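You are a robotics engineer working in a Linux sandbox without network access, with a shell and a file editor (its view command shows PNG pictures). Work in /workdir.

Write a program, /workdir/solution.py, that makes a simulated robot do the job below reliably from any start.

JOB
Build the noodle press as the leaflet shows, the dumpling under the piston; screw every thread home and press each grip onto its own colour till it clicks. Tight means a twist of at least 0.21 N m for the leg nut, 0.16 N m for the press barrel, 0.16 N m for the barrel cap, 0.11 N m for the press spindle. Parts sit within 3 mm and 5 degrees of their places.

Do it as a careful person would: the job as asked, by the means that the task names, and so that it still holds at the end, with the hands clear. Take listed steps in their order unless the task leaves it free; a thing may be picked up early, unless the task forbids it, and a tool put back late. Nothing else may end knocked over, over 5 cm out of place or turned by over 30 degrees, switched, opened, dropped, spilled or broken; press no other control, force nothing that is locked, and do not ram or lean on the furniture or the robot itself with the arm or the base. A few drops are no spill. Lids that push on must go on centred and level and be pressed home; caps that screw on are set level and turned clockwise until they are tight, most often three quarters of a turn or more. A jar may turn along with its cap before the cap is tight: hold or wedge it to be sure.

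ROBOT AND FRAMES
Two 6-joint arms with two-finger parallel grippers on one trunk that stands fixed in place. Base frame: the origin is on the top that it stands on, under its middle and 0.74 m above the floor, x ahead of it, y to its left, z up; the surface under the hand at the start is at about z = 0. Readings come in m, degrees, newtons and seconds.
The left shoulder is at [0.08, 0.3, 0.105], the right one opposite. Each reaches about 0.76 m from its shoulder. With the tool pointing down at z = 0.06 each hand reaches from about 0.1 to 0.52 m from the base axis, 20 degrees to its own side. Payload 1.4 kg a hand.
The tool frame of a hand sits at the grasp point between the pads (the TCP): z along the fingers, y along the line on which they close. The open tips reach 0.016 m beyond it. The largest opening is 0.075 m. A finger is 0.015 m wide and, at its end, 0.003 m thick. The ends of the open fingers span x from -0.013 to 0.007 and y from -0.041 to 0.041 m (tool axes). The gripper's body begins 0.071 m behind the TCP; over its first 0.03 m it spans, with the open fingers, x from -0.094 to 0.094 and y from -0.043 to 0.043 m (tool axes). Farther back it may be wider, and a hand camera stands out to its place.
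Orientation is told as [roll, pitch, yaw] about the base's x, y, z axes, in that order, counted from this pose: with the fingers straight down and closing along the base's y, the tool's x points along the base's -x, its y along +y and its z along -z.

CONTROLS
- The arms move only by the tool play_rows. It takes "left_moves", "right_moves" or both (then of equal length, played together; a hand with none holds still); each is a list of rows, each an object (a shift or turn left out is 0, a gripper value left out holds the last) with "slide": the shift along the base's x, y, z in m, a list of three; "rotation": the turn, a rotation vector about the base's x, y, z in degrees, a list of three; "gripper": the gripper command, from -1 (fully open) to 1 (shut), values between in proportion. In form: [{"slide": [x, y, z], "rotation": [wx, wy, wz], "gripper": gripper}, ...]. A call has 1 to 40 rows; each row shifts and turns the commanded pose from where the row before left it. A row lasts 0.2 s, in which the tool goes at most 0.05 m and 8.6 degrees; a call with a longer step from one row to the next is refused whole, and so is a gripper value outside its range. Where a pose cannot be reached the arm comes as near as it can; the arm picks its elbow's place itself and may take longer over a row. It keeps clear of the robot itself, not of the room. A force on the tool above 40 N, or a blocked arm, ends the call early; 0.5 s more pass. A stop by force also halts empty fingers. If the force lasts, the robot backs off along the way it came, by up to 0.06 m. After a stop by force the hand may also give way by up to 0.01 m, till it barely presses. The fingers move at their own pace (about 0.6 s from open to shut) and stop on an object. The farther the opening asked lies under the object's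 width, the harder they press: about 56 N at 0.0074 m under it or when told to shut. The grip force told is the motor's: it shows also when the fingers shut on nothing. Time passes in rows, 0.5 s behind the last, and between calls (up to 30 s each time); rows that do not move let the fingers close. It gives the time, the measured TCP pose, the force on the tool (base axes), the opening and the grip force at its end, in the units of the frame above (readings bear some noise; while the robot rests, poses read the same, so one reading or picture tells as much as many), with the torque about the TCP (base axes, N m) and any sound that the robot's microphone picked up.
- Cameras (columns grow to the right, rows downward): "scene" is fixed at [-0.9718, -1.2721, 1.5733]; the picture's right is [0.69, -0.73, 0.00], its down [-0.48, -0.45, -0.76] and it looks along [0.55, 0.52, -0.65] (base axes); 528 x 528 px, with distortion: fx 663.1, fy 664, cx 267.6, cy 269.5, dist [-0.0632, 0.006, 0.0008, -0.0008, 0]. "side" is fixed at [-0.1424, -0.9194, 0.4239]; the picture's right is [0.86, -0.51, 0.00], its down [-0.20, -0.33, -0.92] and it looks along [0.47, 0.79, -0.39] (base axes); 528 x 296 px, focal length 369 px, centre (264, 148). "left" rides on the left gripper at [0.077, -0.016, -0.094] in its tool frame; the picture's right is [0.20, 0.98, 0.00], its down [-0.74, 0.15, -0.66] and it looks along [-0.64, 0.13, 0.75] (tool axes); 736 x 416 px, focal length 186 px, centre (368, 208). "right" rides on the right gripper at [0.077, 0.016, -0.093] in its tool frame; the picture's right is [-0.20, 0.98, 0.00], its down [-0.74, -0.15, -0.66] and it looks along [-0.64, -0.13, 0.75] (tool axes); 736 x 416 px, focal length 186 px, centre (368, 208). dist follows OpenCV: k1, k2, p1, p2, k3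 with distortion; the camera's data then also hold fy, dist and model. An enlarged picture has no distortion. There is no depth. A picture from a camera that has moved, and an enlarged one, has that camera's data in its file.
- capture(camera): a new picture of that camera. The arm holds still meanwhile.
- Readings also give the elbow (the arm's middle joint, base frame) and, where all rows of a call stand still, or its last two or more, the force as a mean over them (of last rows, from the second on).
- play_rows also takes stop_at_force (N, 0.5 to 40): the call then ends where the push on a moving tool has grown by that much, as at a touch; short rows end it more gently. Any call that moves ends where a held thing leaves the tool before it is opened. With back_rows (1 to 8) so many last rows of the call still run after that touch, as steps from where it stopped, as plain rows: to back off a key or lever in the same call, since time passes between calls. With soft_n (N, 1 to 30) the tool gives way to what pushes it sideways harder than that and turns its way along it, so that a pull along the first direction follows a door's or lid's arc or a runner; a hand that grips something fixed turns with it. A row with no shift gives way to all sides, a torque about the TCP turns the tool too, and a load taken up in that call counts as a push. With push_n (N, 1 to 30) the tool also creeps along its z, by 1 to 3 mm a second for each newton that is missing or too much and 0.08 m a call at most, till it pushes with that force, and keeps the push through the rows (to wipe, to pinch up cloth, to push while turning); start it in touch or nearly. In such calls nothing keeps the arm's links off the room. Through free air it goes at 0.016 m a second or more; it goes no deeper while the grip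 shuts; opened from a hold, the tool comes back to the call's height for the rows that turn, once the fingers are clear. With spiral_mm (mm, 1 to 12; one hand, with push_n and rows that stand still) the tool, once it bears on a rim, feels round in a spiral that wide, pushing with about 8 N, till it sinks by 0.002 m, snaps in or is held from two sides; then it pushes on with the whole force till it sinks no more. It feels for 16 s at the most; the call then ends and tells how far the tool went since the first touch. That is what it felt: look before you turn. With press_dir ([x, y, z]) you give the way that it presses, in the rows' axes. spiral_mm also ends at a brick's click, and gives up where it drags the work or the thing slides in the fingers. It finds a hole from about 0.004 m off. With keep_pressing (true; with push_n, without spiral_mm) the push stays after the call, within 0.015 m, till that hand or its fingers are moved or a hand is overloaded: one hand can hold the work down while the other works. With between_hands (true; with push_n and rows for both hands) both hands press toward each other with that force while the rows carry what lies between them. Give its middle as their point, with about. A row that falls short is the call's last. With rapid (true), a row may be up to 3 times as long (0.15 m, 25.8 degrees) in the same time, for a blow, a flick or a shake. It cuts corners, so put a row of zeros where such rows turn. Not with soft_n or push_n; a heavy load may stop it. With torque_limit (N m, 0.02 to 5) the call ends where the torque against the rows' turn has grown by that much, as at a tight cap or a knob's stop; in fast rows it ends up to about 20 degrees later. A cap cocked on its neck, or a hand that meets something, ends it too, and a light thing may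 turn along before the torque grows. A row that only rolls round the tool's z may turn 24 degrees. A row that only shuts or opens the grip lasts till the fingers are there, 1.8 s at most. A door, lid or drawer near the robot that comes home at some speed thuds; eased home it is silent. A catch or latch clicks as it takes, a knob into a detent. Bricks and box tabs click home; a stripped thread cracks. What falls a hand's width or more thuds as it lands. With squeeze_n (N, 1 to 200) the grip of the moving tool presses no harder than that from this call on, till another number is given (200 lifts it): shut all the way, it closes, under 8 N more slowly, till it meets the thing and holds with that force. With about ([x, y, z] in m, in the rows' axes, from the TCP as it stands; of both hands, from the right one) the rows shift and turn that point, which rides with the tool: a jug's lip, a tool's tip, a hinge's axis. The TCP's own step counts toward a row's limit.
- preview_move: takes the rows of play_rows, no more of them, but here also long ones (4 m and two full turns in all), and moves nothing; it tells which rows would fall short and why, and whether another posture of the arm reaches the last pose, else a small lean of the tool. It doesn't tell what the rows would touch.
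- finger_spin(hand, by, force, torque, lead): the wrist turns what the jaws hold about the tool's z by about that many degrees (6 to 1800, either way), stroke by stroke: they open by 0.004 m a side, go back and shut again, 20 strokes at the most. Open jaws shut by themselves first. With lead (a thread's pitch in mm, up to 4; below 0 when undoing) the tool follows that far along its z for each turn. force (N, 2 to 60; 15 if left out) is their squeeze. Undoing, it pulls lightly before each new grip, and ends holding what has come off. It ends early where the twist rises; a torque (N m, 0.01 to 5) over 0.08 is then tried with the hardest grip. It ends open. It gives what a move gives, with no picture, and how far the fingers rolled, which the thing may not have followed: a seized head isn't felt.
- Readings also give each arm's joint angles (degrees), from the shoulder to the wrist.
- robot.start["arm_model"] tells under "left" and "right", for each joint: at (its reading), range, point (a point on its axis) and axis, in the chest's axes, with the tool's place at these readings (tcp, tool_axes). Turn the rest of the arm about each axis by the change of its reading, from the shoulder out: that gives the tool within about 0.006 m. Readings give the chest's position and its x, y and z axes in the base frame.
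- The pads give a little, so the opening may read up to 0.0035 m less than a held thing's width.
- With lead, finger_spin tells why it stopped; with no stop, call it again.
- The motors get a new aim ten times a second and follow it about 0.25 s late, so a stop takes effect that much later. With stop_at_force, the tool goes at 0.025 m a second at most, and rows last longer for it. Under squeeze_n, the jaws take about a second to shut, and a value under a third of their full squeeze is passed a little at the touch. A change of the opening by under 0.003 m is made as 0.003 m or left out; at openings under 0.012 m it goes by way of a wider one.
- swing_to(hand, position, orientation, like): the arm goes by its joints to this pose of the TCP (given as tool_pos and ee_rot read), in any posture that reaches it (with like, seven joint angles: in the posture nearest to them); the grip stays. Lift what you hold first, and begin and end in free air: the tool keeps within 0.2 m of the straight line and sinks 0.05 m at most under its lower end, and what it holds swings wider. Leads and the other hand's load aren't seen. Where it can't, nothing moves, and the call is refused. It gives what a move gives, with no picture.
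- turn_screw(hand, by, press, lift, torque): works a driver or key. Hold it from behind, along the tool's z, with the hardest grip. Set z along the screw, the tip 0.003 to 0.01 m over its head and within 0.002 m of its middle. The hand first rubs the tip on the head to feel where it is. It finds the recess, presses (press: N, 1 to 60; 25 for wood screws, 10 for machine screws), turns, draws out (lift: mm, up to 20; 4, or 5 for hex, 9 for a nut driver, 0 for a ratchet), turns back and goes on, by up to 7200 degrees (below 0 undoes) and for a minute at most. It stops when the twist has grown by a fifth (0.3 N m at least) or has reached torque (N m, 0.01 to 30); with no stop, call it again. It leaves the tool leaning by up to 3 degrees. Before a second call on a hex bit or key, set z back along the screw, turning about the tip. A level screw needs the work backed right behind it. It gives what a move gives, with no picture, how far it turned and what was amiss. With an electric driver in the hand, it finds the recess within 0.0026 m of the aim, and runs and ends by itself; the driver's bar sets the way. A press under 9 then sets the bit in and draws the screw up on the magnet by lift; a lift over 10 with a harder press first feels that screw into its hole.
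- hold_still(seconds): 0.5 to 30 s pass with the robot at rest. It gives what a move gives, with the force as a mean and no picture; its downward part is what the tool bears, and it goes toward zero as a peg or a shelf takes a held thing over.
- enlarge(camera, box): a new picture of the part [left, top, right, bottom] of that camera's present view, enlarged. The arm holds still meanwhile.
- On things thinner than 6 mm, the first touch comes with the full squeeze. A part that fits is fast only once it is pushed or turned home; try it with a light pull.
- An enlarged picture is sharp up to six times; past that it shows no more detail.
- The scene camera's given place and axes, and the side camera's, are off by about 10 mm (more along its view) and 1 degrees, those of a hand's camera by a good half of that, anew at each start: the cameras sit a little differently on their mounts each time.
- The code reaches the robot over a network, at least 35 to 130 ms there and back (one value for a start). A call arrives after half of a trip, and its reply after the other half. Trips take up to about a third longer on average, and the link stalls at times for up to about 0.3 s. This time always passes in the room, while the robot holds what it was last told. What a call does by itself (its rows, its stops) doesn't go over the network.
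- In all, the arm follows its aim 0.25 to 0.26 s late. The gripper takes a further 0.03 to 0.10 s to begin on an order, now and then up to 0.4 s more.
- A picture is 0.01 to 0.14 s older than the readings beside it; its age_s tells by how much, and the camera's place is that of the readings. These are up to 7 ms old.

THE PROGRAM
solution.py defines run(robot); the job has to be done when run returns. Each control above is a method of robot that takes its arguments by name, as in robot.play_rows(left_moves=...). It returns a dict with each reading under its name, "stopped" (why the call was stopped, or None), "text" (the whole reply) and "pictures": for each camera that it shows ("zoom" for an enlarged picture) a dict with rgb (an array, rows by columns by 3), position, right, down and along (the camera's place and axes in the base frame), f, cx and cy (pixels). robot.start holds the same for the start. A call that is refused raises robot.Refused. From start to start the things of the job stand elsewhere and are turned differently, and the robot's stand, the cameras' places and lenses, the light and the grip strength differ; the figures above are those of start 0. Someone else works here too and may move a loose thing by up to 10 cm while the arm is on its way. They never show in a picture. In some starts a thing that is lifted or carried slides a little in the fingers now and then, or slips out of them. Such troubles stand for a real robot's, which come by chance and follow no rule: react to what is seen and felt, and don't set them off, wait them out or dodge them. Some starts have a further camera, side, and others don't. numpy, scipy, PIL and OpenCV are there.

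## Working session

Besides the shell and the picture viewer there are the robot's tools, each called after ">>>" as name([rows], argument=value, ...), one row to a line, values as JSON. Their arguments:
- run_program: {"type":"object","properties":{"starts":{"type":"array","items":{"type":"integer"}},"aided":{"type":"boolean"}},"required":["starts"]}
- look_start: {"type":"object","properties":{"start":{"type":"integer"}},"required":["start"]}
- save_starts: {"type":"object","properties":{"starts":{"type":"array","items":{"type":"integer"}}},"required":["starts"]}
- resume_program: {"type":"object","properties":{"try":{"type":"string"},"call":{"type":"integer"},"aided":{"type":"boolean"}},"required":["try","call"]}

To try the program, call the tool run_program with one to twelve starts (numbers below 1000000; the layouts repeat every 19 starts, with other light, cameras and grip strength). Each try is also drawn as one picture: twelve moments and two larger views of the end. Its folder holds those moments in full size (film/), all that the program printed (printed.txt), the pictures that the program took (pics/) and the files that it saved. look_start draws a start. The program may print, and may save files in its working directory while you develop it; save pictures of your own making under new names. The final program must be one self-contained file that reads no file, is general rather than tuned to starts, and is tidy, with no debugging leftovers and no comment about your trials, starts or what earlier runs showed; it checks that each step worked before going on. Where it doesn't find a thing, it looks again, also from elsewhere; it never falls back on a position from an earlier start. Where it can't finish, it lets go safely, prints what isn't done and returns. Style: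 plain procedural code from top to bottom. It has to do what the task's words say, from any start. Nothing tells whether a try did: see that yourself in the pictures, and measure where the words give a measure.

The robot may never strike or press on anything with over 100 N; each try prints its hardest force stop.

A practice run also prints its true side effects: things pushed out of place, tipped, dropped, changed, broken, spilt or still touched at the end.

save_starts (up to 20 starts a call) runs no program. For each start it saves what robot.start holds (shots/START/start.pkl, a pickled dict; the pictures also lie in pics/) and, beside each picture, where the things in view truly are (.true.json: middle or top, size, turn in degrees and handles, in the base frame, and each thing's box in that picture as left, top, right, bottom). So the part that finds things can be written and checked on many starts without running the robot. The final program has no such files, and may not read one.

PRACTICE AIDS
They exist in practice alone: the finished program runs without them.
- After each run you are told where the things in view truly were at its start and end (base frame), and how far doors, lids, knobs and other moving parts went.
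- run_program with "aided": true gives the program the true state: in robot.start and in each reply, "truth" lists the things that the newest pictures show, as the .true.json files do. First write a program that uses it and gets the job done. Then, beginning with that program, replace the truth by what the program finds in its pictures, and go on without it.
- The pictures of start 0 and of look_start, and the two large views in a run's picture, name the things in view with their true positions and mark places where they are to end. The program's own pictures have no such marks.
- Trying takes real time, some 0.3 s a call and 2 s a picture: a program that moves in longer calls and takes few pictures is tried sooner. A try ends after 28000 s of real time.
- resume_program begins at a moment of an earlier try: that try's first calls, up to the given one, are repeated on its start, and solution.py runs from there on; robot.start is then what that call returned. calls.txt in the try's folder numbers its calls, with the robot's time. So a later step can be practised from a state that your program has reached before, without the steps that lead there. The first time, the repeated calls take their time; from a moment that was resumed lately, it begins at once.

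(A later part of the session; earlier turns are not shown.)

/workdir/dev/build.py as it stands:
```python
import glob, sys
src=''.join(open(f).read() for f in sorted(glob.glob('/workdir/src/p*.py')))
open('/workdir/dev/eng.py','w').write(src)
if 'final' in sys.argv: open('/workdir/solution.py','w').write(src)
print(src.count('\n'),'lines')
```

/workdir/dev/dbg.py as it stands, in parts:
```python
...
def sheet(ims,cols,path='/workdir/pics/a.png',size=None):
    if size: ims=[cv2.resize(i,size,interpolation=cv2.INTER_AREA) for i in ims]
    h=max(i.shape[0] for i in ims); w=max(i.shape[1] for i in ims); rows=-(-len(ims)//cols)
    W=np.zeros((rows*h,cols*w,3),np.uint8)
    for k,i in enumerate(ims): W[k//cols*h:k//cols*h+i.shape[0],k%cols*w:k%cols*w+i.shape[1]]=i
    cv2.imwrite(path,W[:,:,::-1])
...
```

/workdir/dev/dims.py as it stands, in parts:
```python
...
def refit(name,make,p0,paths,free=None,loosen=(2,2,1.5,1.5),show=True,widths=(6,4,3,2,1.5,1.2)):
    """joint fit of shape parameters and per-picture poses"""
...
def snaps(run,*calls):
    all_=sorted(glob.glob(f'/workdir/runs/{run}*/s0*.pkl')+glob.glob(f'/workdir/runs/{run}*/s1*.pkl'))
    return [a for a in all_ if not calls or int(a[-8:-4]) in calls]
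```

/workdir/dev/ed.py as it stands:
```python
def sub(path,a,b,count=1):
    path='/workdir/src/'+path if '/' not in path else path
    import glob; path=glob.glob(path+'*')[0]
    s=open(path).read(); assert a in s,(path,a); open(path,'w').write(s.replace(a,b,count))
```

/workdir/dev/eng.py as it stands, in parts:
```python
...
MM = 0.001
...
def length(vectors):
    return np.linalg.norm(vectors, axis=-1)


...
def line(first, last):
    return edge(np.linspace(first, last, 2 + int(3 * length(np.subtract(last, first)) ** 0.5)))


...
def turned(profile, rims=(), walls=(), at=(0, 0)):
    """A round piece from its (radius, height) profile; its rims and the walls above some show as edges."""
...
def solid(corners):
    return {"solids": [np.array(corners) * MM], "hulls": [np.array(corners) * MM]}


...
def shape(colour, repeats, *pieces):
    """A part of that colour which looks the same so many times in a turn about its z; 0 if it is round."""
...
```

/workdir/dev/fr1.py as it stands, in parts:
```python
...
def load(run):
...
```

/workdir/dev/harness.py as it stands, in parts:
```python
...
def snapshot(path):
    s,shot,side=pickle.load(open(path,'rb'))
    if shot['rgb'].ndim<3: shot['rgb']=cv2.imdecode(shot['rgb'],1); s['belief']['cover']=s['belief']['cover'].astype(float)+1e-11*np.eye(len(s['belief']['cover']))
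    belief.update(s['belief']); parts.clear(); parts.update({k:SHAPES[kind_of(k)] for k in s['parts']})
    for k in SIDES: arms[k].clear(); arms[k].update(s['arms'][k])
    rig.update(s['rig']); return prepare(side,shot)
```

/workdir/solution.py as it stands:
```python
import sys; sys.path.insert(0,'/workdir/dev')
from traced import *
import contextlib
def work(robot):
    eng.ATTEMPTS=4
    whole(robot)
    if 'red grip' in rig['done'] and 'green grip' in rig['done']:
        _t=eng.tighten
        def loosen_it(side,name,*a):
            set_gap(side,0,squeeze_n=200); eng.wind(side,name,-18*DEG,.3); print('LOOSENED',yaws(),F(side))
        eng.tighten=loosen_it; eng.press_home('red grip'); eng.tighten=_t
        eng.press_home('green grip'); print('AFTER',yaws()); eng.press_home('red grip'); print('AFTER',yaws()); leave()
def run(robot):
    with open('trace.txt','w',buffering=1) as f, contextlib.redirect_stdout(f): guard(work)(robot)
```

View /workdir/pics/a.png

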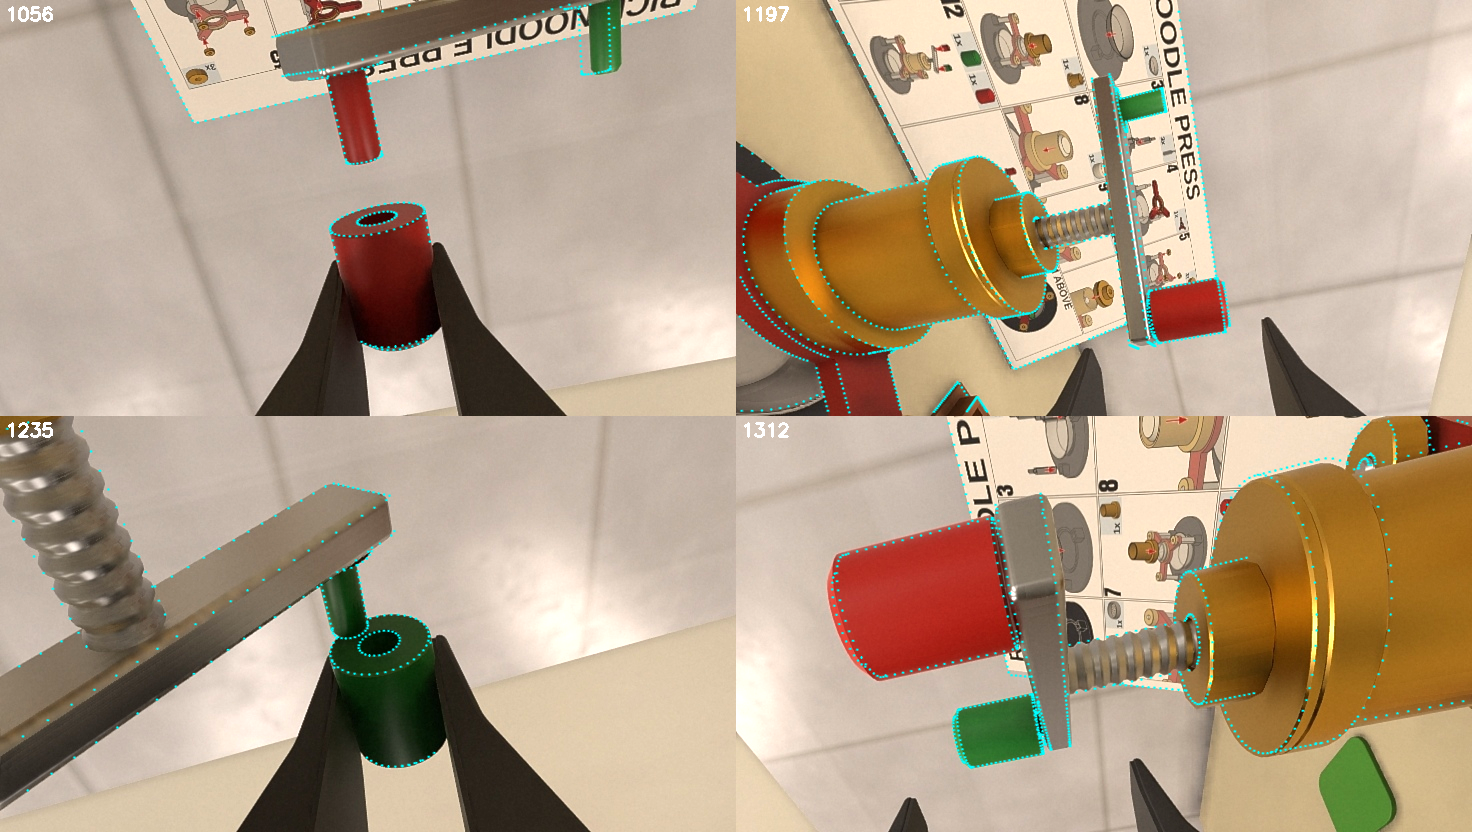

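```bash
cd /workdir && ls runs/066_start3 | head -20; grep -n "spindle" runs/066_start3/matches.txt | awk '{print}' | sed -n '1,200p' | cut -c1-150 | tail -120
```

```text
calls.txt
ck_120.pkl
ck_1207.pkl
ck_1322.pkl
ck_1371.pkl
ck_159.pkl
ck_192.pkl
ck_233.pkl
ck_269.pkl
ck_338.pkl
ck_440.pkl
ck_508.pkl
ck_544.pkl
ck_603.pkl
ck_641.pkl
ck_675.pkl
ck_786.pkl
ck_93.pkl
ck_991.pkl
film
4:[85] rack 0.72 spindle 0.94 leg 2 0.94 leg 3 0.94 piston 0.79 cap 0.95
16:[124] base 0.85 leg 1 0.81 dish 1.00 leg 2 0.77 spindle 0.92 leg 3 0.67 cap 0.79 dumpling 0.90 nut 3 0.95 leaflet 1.00 rack 0.70
18:[128] leg 1 0.89 leg 2 0.88 leg 3 0.96 spindle 0.92 nut 3 0.94 leaflet 1.00 rack 0.59
19:[133] leg 1 0.94 leg 2 0.75 leg 3 0.75 spindle 0.81 nut 3 0.93 leaflet 1.00 rack 0.65
20:[135] leg 1 0.83 leg 2 0.68 spindle 0.81 leg 3 0.70 nut 3 0.93 red grip 0.88 leaflet 1.00 rack 0.58
25:[163] base 0.89 spindle 0.91 leg 2 0.69 leg 3 0.83 dish 1.00 cap 0.93 nut 3 0.95 leaflet 1.00 rack 0.79
26:[164] leg 2 0.66 spindle 0.92 leg 3 0.98 nut 3 0.90 rack 0.60
27:[169] leg 2 0.79 spindle 0.81 leg 3 0.88 nut 3 0.88 rack 0.72
28:[173] leg 2 0.92 leg 3 0.89 spindle 0.80 nut 3 0.95 leaflet 1.00 rack 0.69
29:[175] leg 2 0.83 spindle 0.92 leg 3 0.91 cap 0.83 nut 3 0.92 leaflet 1.00 rack 0.62
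32:[196] base 0.92 spindle 0.86 leg 3 0.91 leg 2 0.96 cap 0.93 nut 3 0.97 red grip 0.75 leaflet 1.00 rack 0.72
33:[197] leg 3 0.84 spindle 0.85 cap 0.81 rack 0.58
34:[200] leg 3 0.72 spindle 0.77 cap 0.94 nut 3 0.93 red grip 0.83 rack 0.67 leaflet 1.00
35:[206] leg 3 0.85 spindle 0.80 cap 0.94 nut 3 0.94 rack 0.66 leaflet 1.00
36:[208] leg 3 0.75 spindle 0.89 cap 0.93 nut 3 0.95 leaflet 0.98 rack 0.66
37:[210] base 0.89 leg 3 0.94 dish 1.00 leg 2 0.92 spindle 0.93 piston 0.83 cap 0.88 nut 3 0.82 nut 1 0.98 leaflet 1.00 rack 0.83
38:[216] base 0.89 leg 3 0.98 dish 1.00 leg 2 0.98 spindle 0.91 piston 0.78 cap 0.86 nut 3 1.00 leaflet 1.00 rack 0.84
39:[218] base 0.92 leg 3 1.00 dish 1.00 leg 2 0.96 spindle 0.91 piston 0.76 cap 0.87 nut 3 0.80 leaflet 1.00 rack 0.90
48:[273] spindle 0.92 piston 0.80 nut 1 0.99 cap 0.80 red grip 0.93 rack 0.71
61:[346] plate 0.46 base 0.68 dish 0.79 leg 2 0.63 spindle 0.82 nut 2 0.93 barrel 0.83 piston 0.95 cap 0.82 dumpling 0.70 leaflet 0.96 rack 0.70
79:[443] spindle 0.92 nut 3 0.93 cap 0.70 leaflet 1.00 rack 0.66
92:[515] die 0.77 spindle 0.86 piston 0.81 cap 0.73 green grip 0.93 rack 0.75
109:[579] plate 0.95 barrel 0.92 base 0.84 dish 0.77 leg 2 0.96 spindle 0.94 nut 2 0.86 red grip 0.80 leaflet 1.00
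110:[584] plate 0.94 barrel 0.93 base 0.81 dish 0.83 leg 2 0.96 spindle 0.90 nut 1 1.00 nut 2 0.87 red grip 0.81 leaflet 1.00
111:[590] plate 0.94 barrel 0.90 base 0.90 dish 0.78 leg 2 0.95 leg 3 0.91 spindle 0.92 nut 2 0.87 piston 0.72 nut 3 0.97 cap 0.89 red grip 0.76 green
117:[623] barrel 0.86 dumpling 0.99 plate 0.85 base 0.96 leg 3 1.00 spindle 0.89 nut 1 0.98 nut 3 0.91 red grip 0.84 leaflet 1.00 rack 0.89
120:[644] plate 0.89 base 0.78 leg 3 0.79 spindle 0.83 piston 0.79 nut 3 0.77 green grip 0.99 red grip 0.90 leaflet 1.00 rack 0.69
127:[679] spindle 0.83 cap 0.94 rack 0.93 leaflet 1.00
143:[740] plate 0.96 base 0.79 barrel 0.94 dish 0.96 cap 0.86 leg 3 1.00 spindle 0.90 nut 1 0.92 nut 3 0.94 red grip 0.99 leaflet 1.00 rack 0.82
151:[773] barrel 0.59 cap 0.56 plate 1.00 leg 2 0.96 leg 3 0.97 spindle 0.89 nut 2 0.86 nut 3 0.89
153:[803] spindle 0.92 red grip 1.00 leaflet 1.00 rack 0.75
154:[804] spindle 0.80 red grip 0.82 leaflet 0.89 rack 0.58
155:[807] spindle 0.84 red grip 0.87 rack 0.40 leaflet 1.00
156:[811] spindle 0.79 red grip 0.89 rack 0.42 leaflet 1.00
157:[813] spindle 0.72 red grip 0.89 rack 0.71 leaflet 0.94
158:[816] cap 0.87 spindle 0.81 plate 1.00 leg 2 0.90 nut 2 0.91 leaflet 0.99
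159:[822] cap 0.84 spindle 0.76 plate 1.00 nut 2 0.91 leaflet 0.99
160:[825] cap 0.90 spindle 0.71 red grip 0.85 leaflet 0.89 rack 0.75
161:[826] cap 0.90 spindle 0.72 red grip 0.85 leaflet 0.89 rack 0.77
162:[831] cap 0.85 spindle 0.79 plate 0.92 base 0.96 barrel 0.95 leg 3 0.94 nut 2 0.83 nut 3 0.99 red grip 0.82 leaflet 1.00
163:[840] cap 0.87 spindle 0.82 red grip 0.84 leaflet 1.00
164:[846] cap 0.84 spindle 0.75 plate 0.93 base 0.96 barrel 0.95 dish 0.85 leg 3 0.86 nut 2 0.93 nut 3 0.93 red grip 0.84 leaflet 1.00
165:[856] cap 0.88 spindle 0.75 nut 2 0.93 red grip 0.85 leaflet 0.96 rack 0.74
166:[867] cap 0.86 spindle 0.77 plate 0.90 base 0.98 barrel 0.96 leg 3 0.92 nut 2 0.96 nut 3 0.98 red grip 0.85 leaflet 1.00
167:[875] cap 0.63 spindle 0.72 nut 2 1.00 leaflet 0.97 rack 0.72
168:[884] cap 0.78 spindle 0.81 plate 0.92 base 0.86 barrel 0.96 leg 1 0.97 dish 0.75 leg 2 0.98 leg 3 0.95 nut 1 0.93 nut 2 0.91 nut 3 0.95 red grip 
169:[892] cap 0.59 spindle 0.76 nut 2 0.94 leaflet 0.99 rack 0.80
170:[901] cap 0.82 spindle 0.84 plate 0.90 base 0.87 barrel 0.95 leg 1 0.99 dish 0.68 leg 2 0.98 leg 3 0.95 nut 1 0.88 nut 2 0.94 nut 3 0.94 red grip 
171:[909] cap 0.46 spindle 0.74 leaflet 0.98
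172:[915] cap 0.82 spindle 0.81 plate 0.92 base 0.87 barrel 0.96 leg 1 1.00 dish 0.73 leg 2 0.98 leg 3 0.93 nut 1 0.93 nut 2 0.91 nut 3 0.93 red grip 
173:[923] cap 0.48 spindle 0.79 nut 2 0.94 leaflet 1.00
174:[929] cap 0.80 spindle 0.78 plate 0.91 base 0.97 barrel 0.94 leg 3 0.89 nut 2 0.93 nut 3 0.93 red grip 0.84 leaflet 1.00 rack 0.43
175:[937] cap 0.41 spindle 0.69 leaflet 1.00
176:[943] cap 0.80 spindle 0.73 plate 0.87 base 0.91 barrel 0.95 nut 1 0.94 nut 2 0.94 nut 3 0.97 red grip 0.87 leaflet 1.00 rack 0.91
177:[952] cap 0.56 spindle 0.72 nut 2 0.90 leaflet 1.00 rack 0.78
178:[957] cap 0.82 spindle 0.71 plate 0.90 base 0.90 barrel 0.96 nut 1 0.96 nut 2 0.95 nut 3 0.98 red grip 0.83 leaflet 1.00 rack 0.96
179:[965] cap 0.79 spindle 0.80 nut 2 0.94 leaflet 1.00 rack 0.75
180:[969] cap 0.82 spindle 0.79 plate 0.90 base 0.90 barrel 0.97 dish 0.95 leg 2 1.00 leg 3 0.76 nut 1 0.95 nut 2 0.95 nut 3 0.97 red grip 0.85 leafle
181:[978] cap 0.71 spindle 0.77 nut 1 0.93 nut 2 0.77 leaflet 1.00
194:[1056] spindle 0.70 red grip 0.88 leaflet 0.97
195:[1063] spindle 0.62 red grip 0.70 leaflet 1.00
196:[1065] spindle 0.70 red grip 0.78 leaflet 0.97
197:[1071] spindle 0.80 red grip 0.71 leaflet 1.00
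198:[1073] spindle 0.70 red grip 0.69 leaflet 1.00
199:[1079] spindle 0.63 red grip 0.64 leaflet 1.00
200:[1081] spindle 0.76 red grip 0.67 leaflet 1.00
201:[1087] spindle 0.66 red grip 0.57 leaflet 0.89
202:[1089] spindle 0.81 red grip 0.63 leaflet 0.71
203:[1095] spindle 0.79 red grip 0.61 leaflet 0.70
204:[1097] spindle 0.80 red grip 0.77 leaflet 0.97
205:[1106] spindle 0.79 red grip 0.05 leaflet 0.86
206:[1110] spindle 0.95 red grip 0.12 leaflet 1.00 rack 0.55
207:[1113] spindle 0.76 red grip 0.19 plate 1.00 barrel 0.83 cap 0.87 leaflet 1.00
208:[1115] spindle 0.90 red grip 0.14 plate 1.00 barrel 0.87 leg 3 0.97 cap 0.74 nut 3 0.80 leaflet 1.00 rack 0.94
209:[1118] plate 0.83 spindle 0.89 base 0.83 barrel 0.97 leg 3 0.77 dish 0.85 leg 1 0.81 cap 0.77 nut 3 0.87 nut 1 0.93 leaflet 0.77 rack 0.87
216:[1143] spindle 0.80 red grip 0.89 leaflet 0.99
217:[1150] spindle 0.73 red grip 0.77 leaflet 1.00
218:[1152] spindle 0.72 red grip 0.83 leaflet 0.89
219:[1158] spindle 0.69 red grip 0.77 leaflet 1.00
220:[1160] spindle 0.66 red grip 0.78 leaflet 0.92
221:[1166] spindle 0.73 red grip 0.73 leaflet 1.00
222:[1168] spindle 0.80 red grip 0.79 leaflet 0.89
223:[1174] spindle 0.69 red grip 0.66 leaflet 1.00
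224:[1176] spindle 0.75 red grip 0.84 leaflet 0.91
225:[1188] spindle 0.72 red grip 0.82 leaflet 1.00
226:[1195] spindle 0.71 red grip 1.00 plate 0.91 barrel 0.88 cap 0.62 leaflet 1.00
227:[1197] spindle 0.70 red grip 0.99 plate 0.87 barrel 0.86 cap 0.63 leaflet 1.00 rack 0.81
228:[1207] spindle 0.66 red grip 0.86 cap 0.10 leaflet 0.64
236:[1235] spindle 0.77 green grip 0.86
237:[1242] spindle 0.79 green grip 0.79
238:[1244] spindle 0.64 green grip 0.75
239:[1250] spindle 0.70 green grip 0.80
240:[1252] spindle 0.72 green grip 0.90
241:[1258] spindle 0.74 green grip 0.86
242:[1260] spindle 0.75 green grip 0.86
243:[1266] spindle 0.73 green grip 0.78
244:[1268] spindle 0.67 green grip 0.83
245:[1274] spindle 0.77 green grip 0.83
246:[1276] spindle 0.66 green grip 0.86
247:[1282] spindle 0.81 green grip 0.79
248:[1284] spindle 0.82 green grip 0.79
249:[1290] spindle 0.79 green grip 0.78
250:[1292] spindle 0.69 green grip 0.85
251:[1303] spindle 0.61 green grip 0.86
252:[1312] spindle 0.59 green grip 0.92 cap 0.39 red grip 0.85 nut 2 0.94 leaflet 0.74
253:[1314] spindle 0.56 green grip 0.99 cap 0.53 red grip 0.89 nut 2 0.93
254:[1322] spindle 0.67 green grip 0.95 leaflet 0.98
255:[1331] spindle 0.75 red grip 0.95 plate 0.92 barrel 0.87 cap 0.66 green grip 0.97 leaflet 0.99
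256:[1333] spindle 0.77 red grip 0.97 plate 0.91 barrel 0.86 cap 0.74 green grip 0.96 leaflet 0.97 rack 0.70
257:[1343] spindle 0.54 red grip 0.88 cap 0.08 leaflet 1.00
258:[1349] spindle 0.79 green grip 0.95 plate 0.97 barrel 0.74 cap 0.45 leg 2 0.93 red grip 0.93 nut 1 0.94 nut 2 0.86
259:[1351] spindle 0.48 green grip 0.83 plate 0.98 barrel 0.67 cap 0.51 red grip 0.89 leg 2 0.93 nut 1 0.95 nut 2 0.90 leaflet 0.91
260:[1360] spindle 0.17 green grip 0.00
261:[1363] spindle 0.14 green grip 0.78 cap 0.13 nut 2 0.87 leaflet 0.89
262:[1366] spindle 0.24 red grip 0.19 cap 0.09 green grip 0.05 leaflet 1.00
263:[1367] spindle 0.37 red grip 0.18 cap 0.05 green grip 0.06 leaflet 0.89
264:[1369] spindle 0.07 red grip 0.14 base 0.00 leaflet 1.00 rack 0.57
265:[1371] spindle 0.13 red grip 0.20 barrel 0.20 cap 0.33
```

```bash
cd /workdir && cat dev/dbg.py dev/sh.py; cat dev/tr.sh
```

```text
import pickle, numpy as np, cv2
import eng
from eng import *
NAMES={'press base':'base','noodle dish':'dish','press leg':'leg','press top plate':'plate','noodle die':'die','rice dumpling':'dumpling','press piston':'piston','leg nut':'nut','press barrel':'barrel','barrel cap':'cap','press spindle':'spindle','red spindle grip':'red grip','green spindle grip':'green grip'}
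def truth_poses(truth):
    out={}
    for t in truth:
        if t['name'] not in NAMES: continue
        k=NAMES[t['name']]; R=spin(2,t['yaw']*DEG); c=np.array(t['centre'],float)
        if 'grip' in k and t['tilt']>45: T=pose([c[0],c[1],0.0102])@R@spin(1,90*DEG)@raised(-0.014)
        else: T=pose([c[0],c[1],max(t['foot_top_z'][0],0)])@R
        if k=='plate': T=T@pose([0,-0.02,0])
        if k in('leg','nut'): k+=' %d'%(1+sum(n.startswith(k) for n in out))
        out[k]=T
    return out
def read_q(reply,side):
    ax=Rotation.from_euler("xyz",reply[side+"_ee_rot"],degrees=True).as_matrix()
    return solve_chain(pose(np.array(reply[side+"_tool_pos"])-ROOT[side],ax)@DOWNWARD)
def overlay(pic,names=None,gain=1.3,scale=1):
    im=cv2.convertScaleAbs(pic['rgb'],alpha=gain); im=cv2.resize(im,None,fx=scale,fy=scale,interpolation=cv2.INTER_CUBIC)
    C=inverse(where(pic['side']+' camera'))
    for n in names or parts:
        if not parts[n]['edges']: continue
        s,_=visible_edges(n,pic)
        if not len(s): continue
        u=(pixels_of(pic,apply(C@where(n),s[:,:3]))+.5)*scale-.5
        for p in u: cv2.circle(im,(int(p[0]*16),int(p[1]*16)),10,(0,255,255),-1,cv2.LINE_AA,4)
    return im
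def sheet(ims,cols,path='/workdir/pics/a.png',size=None):
    if size: ims=[cv2.resize(i,size,interpolation=cv2.INTER_AREA) for i in ims]
    h=max(i.shape[0] for i in ims); w=max(i.shape[1] for i in ims); rows=-(-len(ims)//cols)
    W=np.zeros((rows*h,cols*w,3),np.uint8)
    for k,i in enumerate(ims): W[k//cols*h:k//cols*h+i.shape[0],k%cols*w:k%cols*w+i.shape[1]]=i
    cv2.imwrite(path,W[:,:,::-1])
def mmdeg(t): return np.round(np.r_[t[:3]/MM,t[3:]/DEG],2)
np.set_printoptions(suppress=True,linewidth=200,precision=3)
# usage: sh.py run cols [numbers or a-b ...]  -> pics/a.png overlays drawn from snapshots
from harness import *
import glob
run=sorted(glob.glob('/workdir/runs/%s*'%sys.argv[1]))[-1]; cols=int(sys.argv[2])
fs=sorted(glob.glob(run+'/s[0-9]*.pkl')); sel=[]
for a in sys.argv[3:]:
    lo,hi=(map(int,a.split('-')) if '-' in a else (int(a),int(a)))
    sel+=[f for f in fs if lo<=int(f[-8:-4])<=hi]
ims=[]
for f in sel[:24]:
    i=np.ascontiguousarray(overlay(snapshot(f))[:,:,::-1]); size={1:(736,416),2:(736,416),3:(480,271)}.get(cols,(400,226))
    i=cv2.resize(i,size,interpolation=cv2.INTER_AREA)
    cv2.putText(i,f[-8:-4],(5,20),0,.6,(255,255,255),2); ims.append(i)
h,w=ims[0].shape[:2]; rows=-(-len(ims)//cols)
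W=np.zeros((rows*h,cols*w,3),np.uint8)
for k,i in enumerate(ims): W[k//cols*h:k//cols*h+h,k%cols*w:k%cols*w+w]=i
cv2.imwrite('/workdir/pics/a.png',W); print(run,len(ims),'of',len(sel),W.shape)
#!/bin/bash
# compact trace: tr.sh RUN [width]
grep -v "wind\|height\|^==\|entered\|stopped in row.*torque\| fit \|lowered" /workdir/runs/$1*/trace.txt | cut -c1-${2:-150}
echo fits: $(awk '/ take /{if(n)printf "%s:%d ",nm,n; n=0; nm=$4$5} / fit /{n++} END{printf "%s:%d\n",nm,n}' /workdir/runs/$1*/trace.txt)
grep "^==" /workdir/runs/$1*/trace.txt | tail -1
```

```bash
cd /workdir && cat > dev/raw.py <<'E'
# usage: raw.py run cols calls... -> pics/a.png raw pictures
from harness import *
import glob
run=sorted(glob.glob('/workdir/runs/%s*'%sys.argv[1]))[-1]; cols=int(sys.argv[2])
ims=[]
for a in sys.argv[3:]:
    p=snapshot(run+'/s%04d.pkl'%int(a)); i=cv2.convertScaleAbs(p['rgb'],alpha=1.3); cv2.putText(i,a,(5,20),0,.6,(255,255,255),2); ims.append(i)
sheet(ims,cols)
E
cd dev && python raw.py 066 2 1242 1303 1322 1188 909 807
```

```text
(no output)
```

View /workdir/pics/a.png

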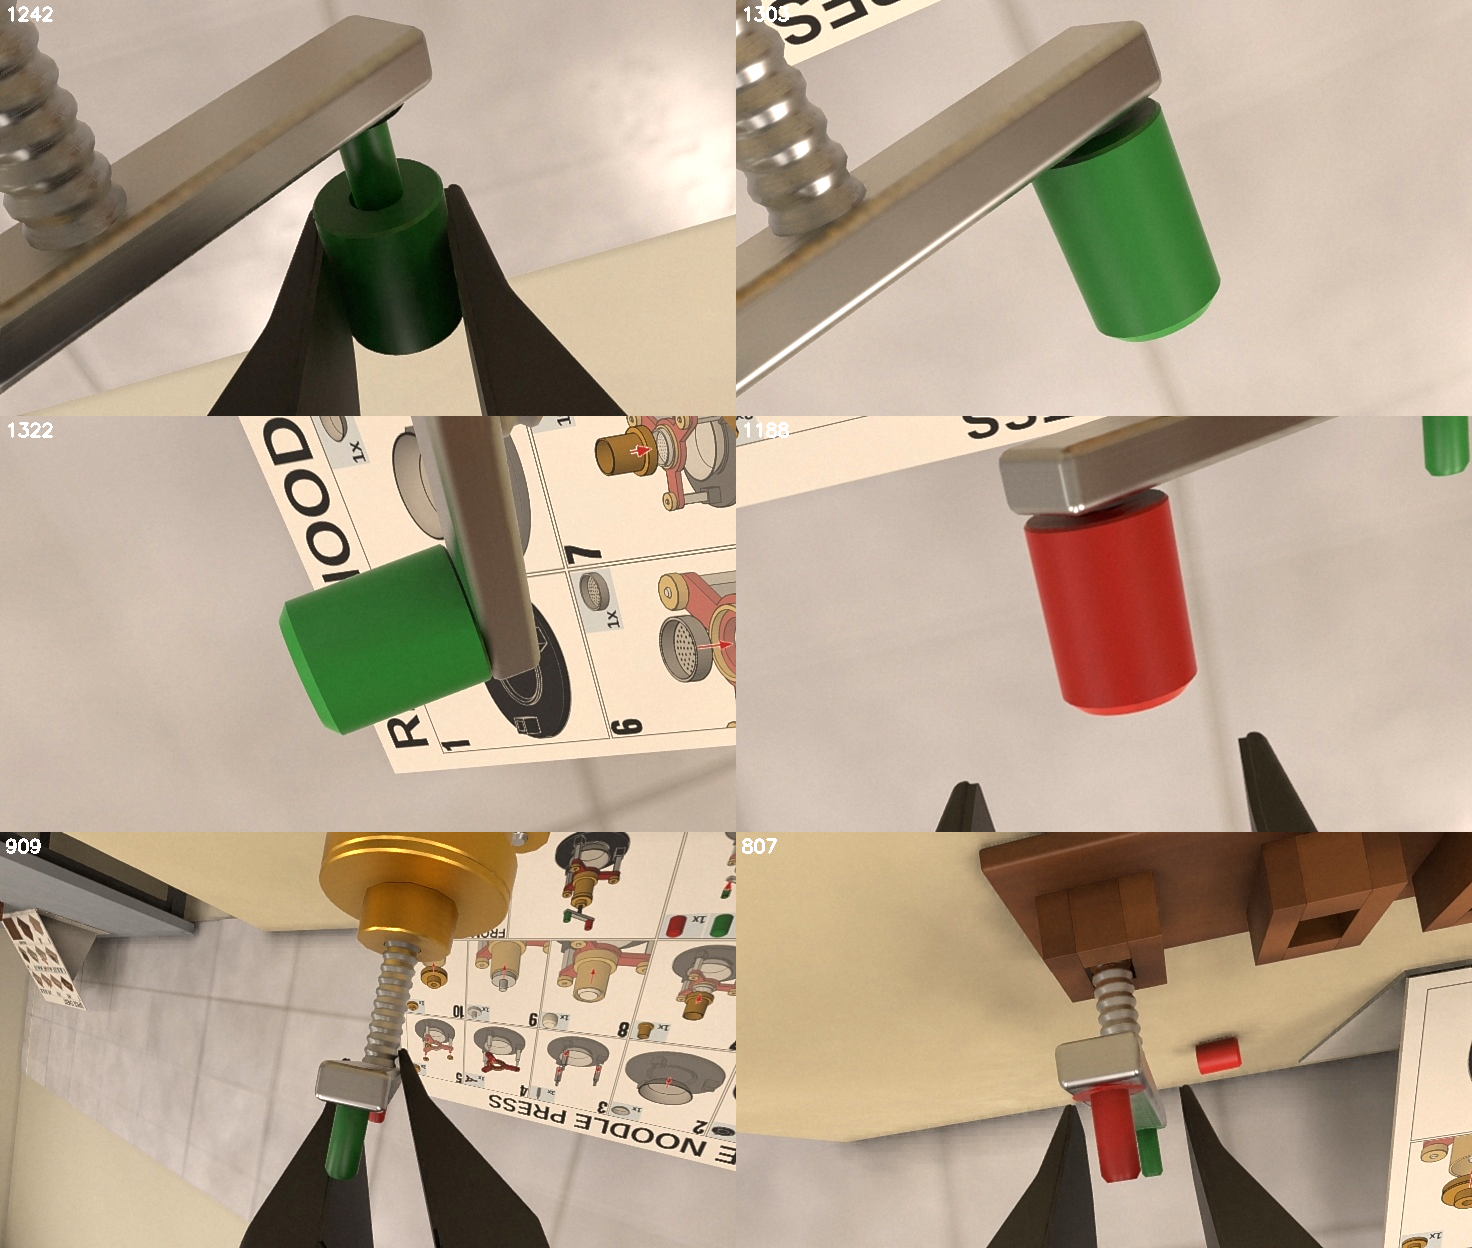

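```bash
cd /workdir && grep "^==" runs/066_start3/trace.txt; python - <<'E'
import pickle,collections,numpy as np
L=pickle.load(open('runs/066_start3/log.pkl','rb'))
c=collections.Counter(); rows=collections.Counter()
for n,ctl,kw,d in L:
    c[ctl]+=1
    if ctl=='play_rows': rows['rows']+=len(kw.get('left_moves',kw.get('right_moves')))
print(c,rows)
E
sed -n '1,12p;900,915p' runs/066_start3/calls.txt | cut -c1-200
```

```text
== [93] stock  sim 100 real 81 (waiting 67)
== [120] dish  sim 132 real 107 (waiting 91)
== [159] leg 1  sim 179 real 150 (waiting 131)
== [192] leg 2  sim 219 real 186 (waiting 165)
== [233] leg 3  sim 267 real 232 (waiting 208)
== [269] plate  sim 313 real 278 (waiting 250)
== [338] nut 1  sim 454 real 476 (waiting 444)
== [440] nut 2  sim 630 real 718 (waiting 681)
== [508] nut 3  sim 775 real 990 (waiting 950)
== [544] die  sim 812 real 1051 (waiting 1008)
== [603] barrel  sim 916 real 1223 (waiting 1176)
== [641] dumpling  sim 957 real 1259 (waiting 1209)
== [675] piston  sim 998 real 1302 (waiting 1251)
== [786] cap  sim 1163 real 1590 (waiting 1524)
== [991] spindle  sim 1520 real 2033 (waiting 1910)
== [1207] red grip  sim 1778 real 2441 (waiting 2281)
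== [1322] green grip  sim 1922 real 2715 (waiting 2542)
== [1371] end  sim 1998 real 2814 (waiting 2631)
Counter({'play_rows': 988, 'enlarge': 284, 'preview_move': 53, 'capture': 45}) Counter({'rows': 5436})
1 1.4 s play_rows
2 4.0 s play_rows
3 5.4 s play_rows
4 7.3 s play_rows
5 7.4 s capture
6 11.1 s play_rows
7 11.2 s preview_move
8 13.9 s play_rows
9 14.0 s capture
10 14.2 s enlarge
11 16.7 s play_rows
12 16.8 s capture
900 1360.1 s play_rows
901 1360.1 s enlarge
902 1361.7 s play_rows
903 1363.6 s play_rows
904 1364.4 s play_rows
905 1369.7 s play_rows
906 1371.9 s play_rows
907 1373.2 s play_rows
908 1376.2 s play_rows
909 1376.2 s enlarge
910 1379.3 s play_rows
911 1380.7 s play_rows
912 1381.6 s play_rows
913 1382.6 s play_rows
914 1385.4 s play_rows
915 1385.5 s enlarge
```

```bash
cd /workdir && python - <<'E'
import pickle,json,glob
L=pickle.load(open('runs/066_start3/log.pkl','rb'))
for n,ctl,kw,d in L:
    if n in (804,1188,1322) and d.get('truth'):
        for t in d['truth']:
            if 'spindle' in t['name'] or 'cap' in t['name']: print(n,t)
for f in glob.glob('shots/[0-5]/pics/*scene*.true.json')[:3]:
    j=json.load(open(f)); 
    for t in (j if isinstance(j,list) else j.get('things',[])):
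        if 'spindle' in t['name']: print(t)
E
```

```text
804 {'name': 'barrel cap', 'centre': [0.344, -0.235, 0.176], 'size': [0.062, 0.062, 0.027], 'yaw': -118.0, 'tilt': 0, 'foot_top_z': [0.162, 0.189]}
804 {'name': 'press spindle', 'centre': [0.449, -0.56, 0.046], 'size': [0.104, 0.016, 0.079], 'yaw': 1.0, 'tilt': 0, 'foot_top_z': [0.006, 0.085]}
804 {'name': 'red spindle grip', 'centre': [0.636, -0.511, 0.011], 'size': [0.021, 0.021, 0.028], 'yaw': -79.0, 'tilt': 90, 'foot_top_z': [0.0, 0.021]}
1188 {'name': 'barrel cap', 'centre': [0.344, -0.235, 0.176], 'size': [0.062, 0.062, 0.027], 'yaw': -118.0, 'tilt': 0, 'foot_top_z': [0.162, 0.189]}
1188 {'name': 'press spindle', 'centre': [0.344, -0.235, 0.208], 'size': [0.104, 0.016, 0.079], 'yaw': 54.0, 'tilt': 0, 'foot_top_z': [0.168, 0.247]}
1188 {'name': 'red spindle grip', 'centre': [0.32, -0.27, 0.244], 'size': [0.021, 0.021, 0.028], 'yaw': 178.0, 'tilt': 0, 'foot_top_z': [0.23, 0.258]}
1322 {'name': 'barrel cap', 'centre': [0.344, -0.235, 0.176], 'size': [0.062, 0.062, 0.027], 'yaw': -118.0, 'tilt': 0, 'foot_top_z': [0.162, 0.189]}
1322 {'name': 'press spindle', 'centre': [0.344, -0.235, 0.208], 'size': [0.104, 0.016, 0.079], 'yaw': 54.0, 'tilt': 0, 'foot_top_z': [0.168, 0.247]}
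1322 {'name': 'red spindle grip', 'centre': [0.319, -0.269, 0.243], 'size': [0.021, 0.021, 0.028], 'yaw': 176.0, 'tilt': 0, 'foot_top_z': [0.229, 0.257]}
{'name': 'press spindle', 'centre': [0.449, -0.56, 0.046], 'size': [0.104, 0.016, 0.079], 'yaw': 1.0, 'tilt': 0, 'foot_top_z': [0.006, 0.085], 'box': [295, 119, 333, 147]}
{'name': 'red spindle grip', 'centre': [0.636, -0.511, 0.011], 'size': [0.021, 0.021, 0.028], 'yaw': -79.0, 'tilt': 90, 'foot_top_z': [0.0, 0.021], 'box': [238, 122, 250, 135]}
{'name': 'press spindle', 'centre': [0.397, -0.519, 0.046], 'size': [0.104, 0.016, 0.079], 'yaw': -2.0, 'tilt': 0, 'foot_top_z': [0.006, 0.085], 'box': [238, 392, 314, 427]}
{'name': 'red spindle grip', 'centre': [0.142, -0.155, 0.011], 'size': [0.021, 0.021, 0.028], 'yaw': -94.0, 'tilt': 90, 'foot_top_z': [0.0, 0.021], 'box': [145, 268, 158, 283]}
{'name': 'press spindle', 'centre': [0.437, -0.335, 0.046], 'size': [0.104, 0.016, 0.079], 'yaw': 9.0, 'tilt': 0, 'foot_top_z': [0.006, 0.085], 'box': [322, 141, 358, 164]}
{'name': 'red spindle grip', 'centre': [0.254, -0.279, 0.011], 'size': [0.021, 0.021, 0.028], 'yaw': 138.0, 'tilt': 90, 'foot_top_z': [0.0, 0.021], 'box': [371, 204, 381, 217]}
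```

```bash
cd /workdir && cp -r src dev/src_bak_1530 && PYTHONPATH=dev python - <<'E'
from ed import sub
sub('p2','''def three_times(*pieces):''','''def rounded_block(half_x, half_y, bottom, top, radius):
    """Of a block with rounded edges only the outline shows; its fillets are their axes' ends, outward sides and radius."""
    middle, inner = np.array([0, 0, top + bottom]) / 2, np.array([half_x, half_y, (top - bottom) / 2]) - radius
    signs = np.array([(x, y, z) for x in (-1, 1) for y in (-1, 1) for z in (-1, 1)])
    fillets = [(middle + a * inner, middle + b * inner, (a + b) / 2, radius) for a in signs for b in signs if (b - a).sum() == length(b - a) == 2]
    return solid([middle + sign * (inner + radius * axis) for sign in signs for axis in np.eye(3)]) | {"fillets": fillets}


def three_times(*pieces):''')
sub('p2','''for key in ("edges", "walls", "skins", "solids", "hulls")}''','''for key in ("edges", "walls", "fillets", "skins", "solids", "hulls")}''')
sub('p2','''                edges.append(line(*ends))
''','''                edges.append(line(*ends))
    for first, last, outward, radius in model["fillets"]:
        normal = np.cross(last - first, eye / MM - first)
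        normal *= radius * np.sign(normal @ outward) / length(normal)
        if (normal * outward).min() >= 0:
            edges.append(line(first + normal, last + normal))
''')
E
python dev/build.py && cat > dev/dims_sp.py <<'E'
from dims import *
def make(hx,hy,z0,z1,rr,px,pr,pt,ch,cr,cz,sr):
    return shape("pale",1,rounded_block(hx,hy,z0,z1,rr),turned([(0,0),(4.8,0),(sr,1.5),(sr,54)],(1,),(2,)),
      *[turned([(cr,z1),(cr,cz),(pr,cz),(pr,pt-ch),(pr-ch,pt),(0,pt)],(1,4),(2,),(x,0)) for x in (-px,px)])
calls=[804,807,811,813,816,822,825,831,840,846,856,875,892,909,923,937,952,965,978,1056,1063,1065,1073,1097,1110,1113,1115,1143,1152,1168,1176,1195,1197,1235,1244,1252,1260,1268,1284]
import sys
p=refit('spindle',make,[52,8,54,60,1.2,42,3.8,79,1,7.3,61,5.8],snaps('066',*calls),free=range(1,12),loosen=(3,3,2,2),widths=(6,5,4,3,2,1.5,1.2,1.2))
E
cd dev && time python dims_sp.py
```

```text
2479 lines
spindle [52.    7.99 54.09 60.25  1.1  42.34  3.88 79.66  0.9   7.19 60.95  5.78] good [0.74 0.76 0.64 0.77 0.82 0.74 0.7  0.77 0.69 0.78 0.69 0.7  0.68 0.7  0.73 0.69 0.65 0.66 0.71 0.8  0.63 0.66 0.64 0.85 0.46 0.69 0.33 0.83 0.87 0.82 0.86 0.75 0.7  0.5  0.36 0.39 0.38 0.35 0.33]
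real	1m2.417s
user	1m0.072s
sys	0m1.833s
```

View /workdir/pics/a.png

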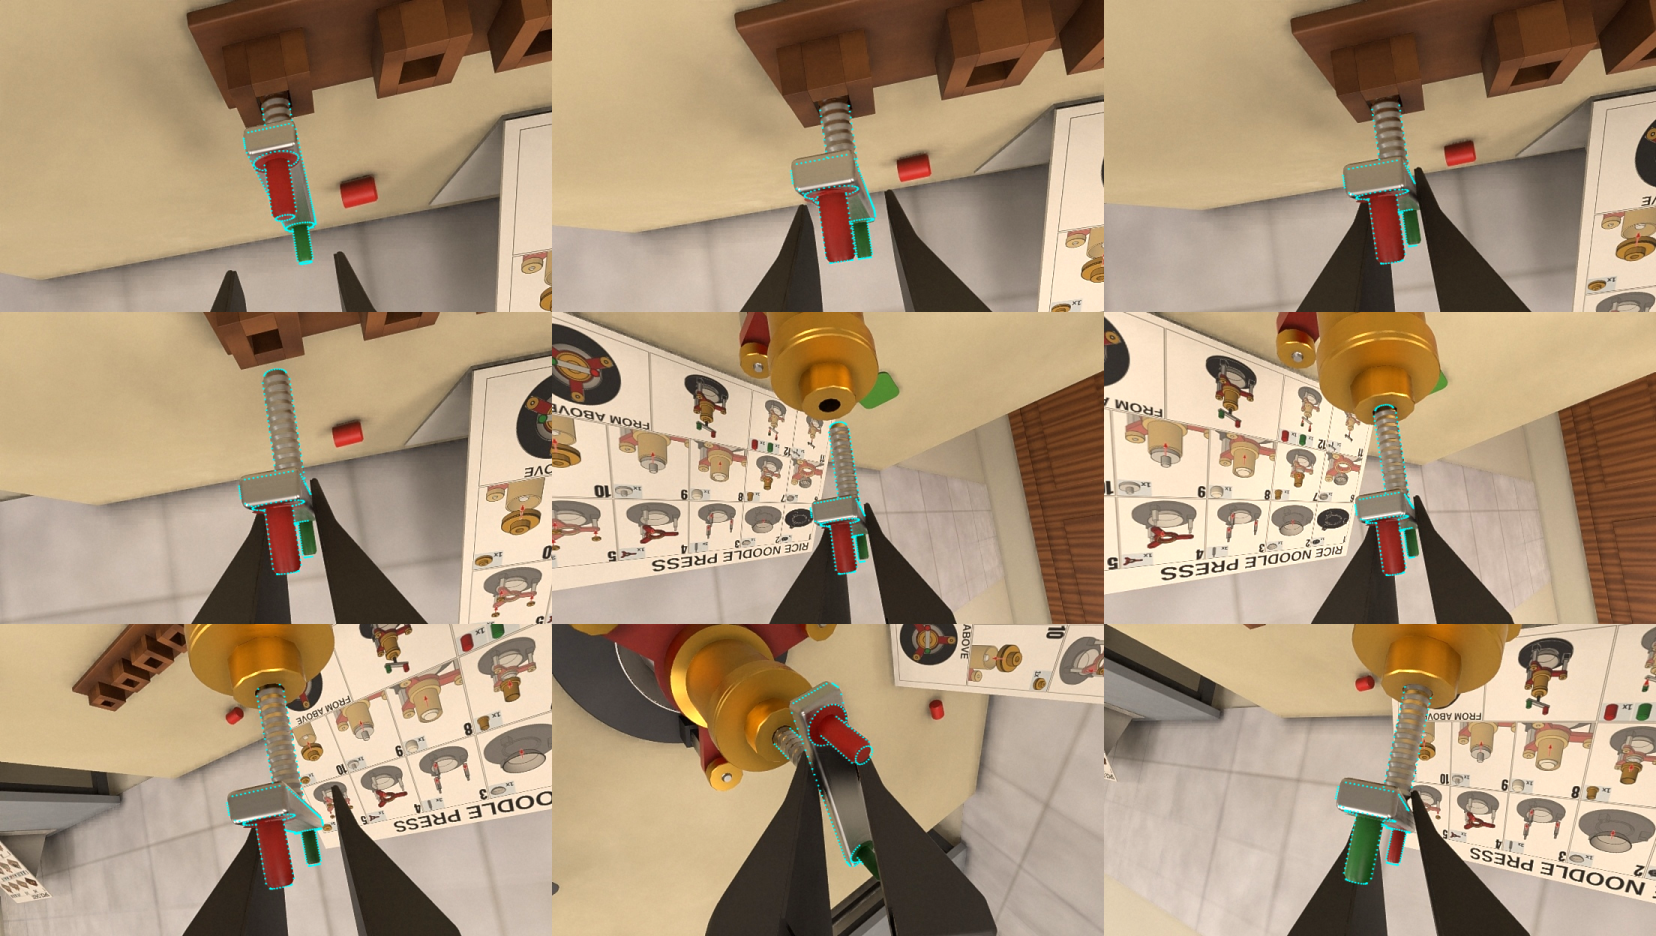

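```bash
cd /workdir/dev && cat > dims_sp2.py <<'E'
from dims import *
exec(open('dims_sp.py').read().split('calls=')[0])
p=refit('spindle',make,[52,8,54,60.1,1.1,42.2,3.9,79.3,.9,7.2,61,5.8],snaps('066',1056,1065,1097,1143,1152,1176,1235,1244,1268),free=[],loosen=(3,3,2,2),widths=(10,8,6,5,4,3,2,1.5,1.2,1.2))
E
python dims_sp2.py
```

```text
spindle [52.   8.  54.  60.1  1.1 42.2  3.9 79.3  0.9  7.2 61.   5.8] good [0.69 0.61 0.66 0.79 0.7  0.73 0.64 0.59 0.64]
```

View /workdir/pics/a.png

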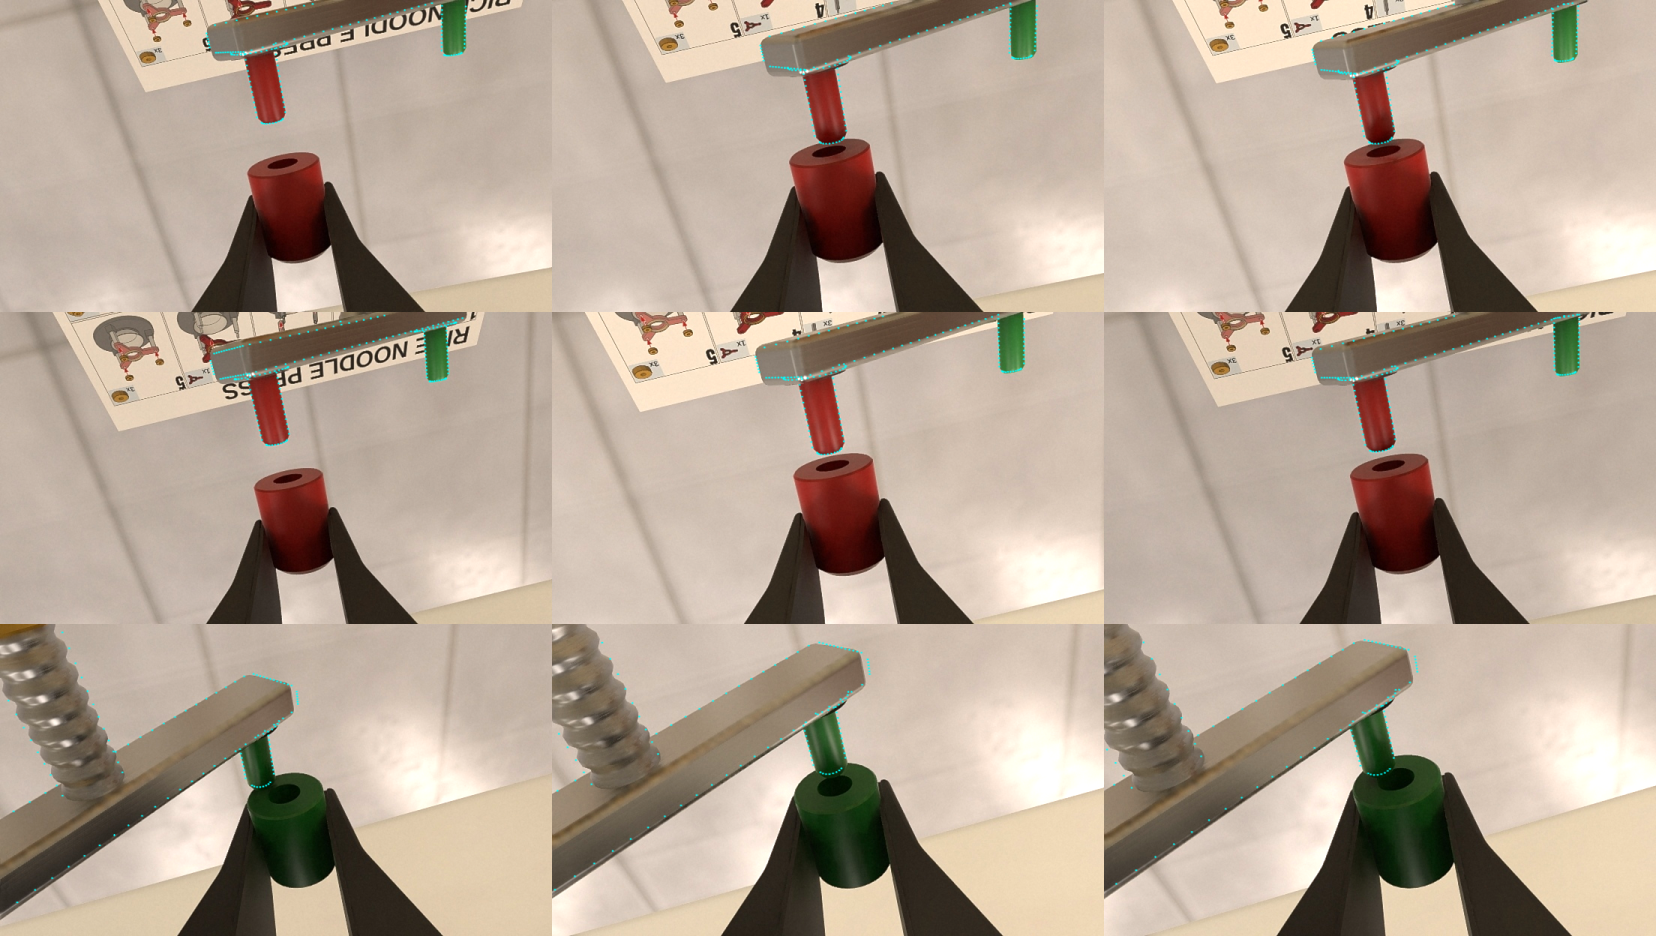

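```bash
cd /workdir/dev && cat > dims_sp2.py <<'E'
from dims import *
exec(open('dims_sp.py').read().split('calls=')[0])
for p0 in ([52,8,53.5,61,1.1,42.2,3.9,79.3,.9,7.2,61.6,5.8],[52,8,53,61,1.5,42,3.9,79,.9,7.2,61.6,5.8]):
  p=refit('spindle',make,p0,snaps('066',1152,1188,1235,1244,1303,1322,1312,807,909,1056,1065,1097,1143,1176,1268,1195,1197,831,840,892),free=range(1,12),loosen=(3,3,2,2),widths=(8,6,5,4,3,2,1.5,1.2,1.2))
E
python dims_sp2.py
```

```text
spindle [52.    7.64 53.3  60.77  0.19 42.6   3.9  80.1   0.88  7.37 61.94  5.66] good [0.85 0.92 0.83 0.81 0.84 0.73 0.77 0.89 0.84 0.82 0.86 0.81 0.72 0.81 0.79 0.86 0.85 0.77 0.62 0.77]
spindle [52.    7.62 53.16 60.69  0.29 42.56  3.9  80.01  0.9   7.29 61.91  5.69] good [0.82 0.92 0.81 0.82 0.84 0.71 0.79 0.88 0.85 0.88 0.86 0.84 0.74 0.79 0.77 0.87 0.85 0.8  0.71 0.8 ]
```

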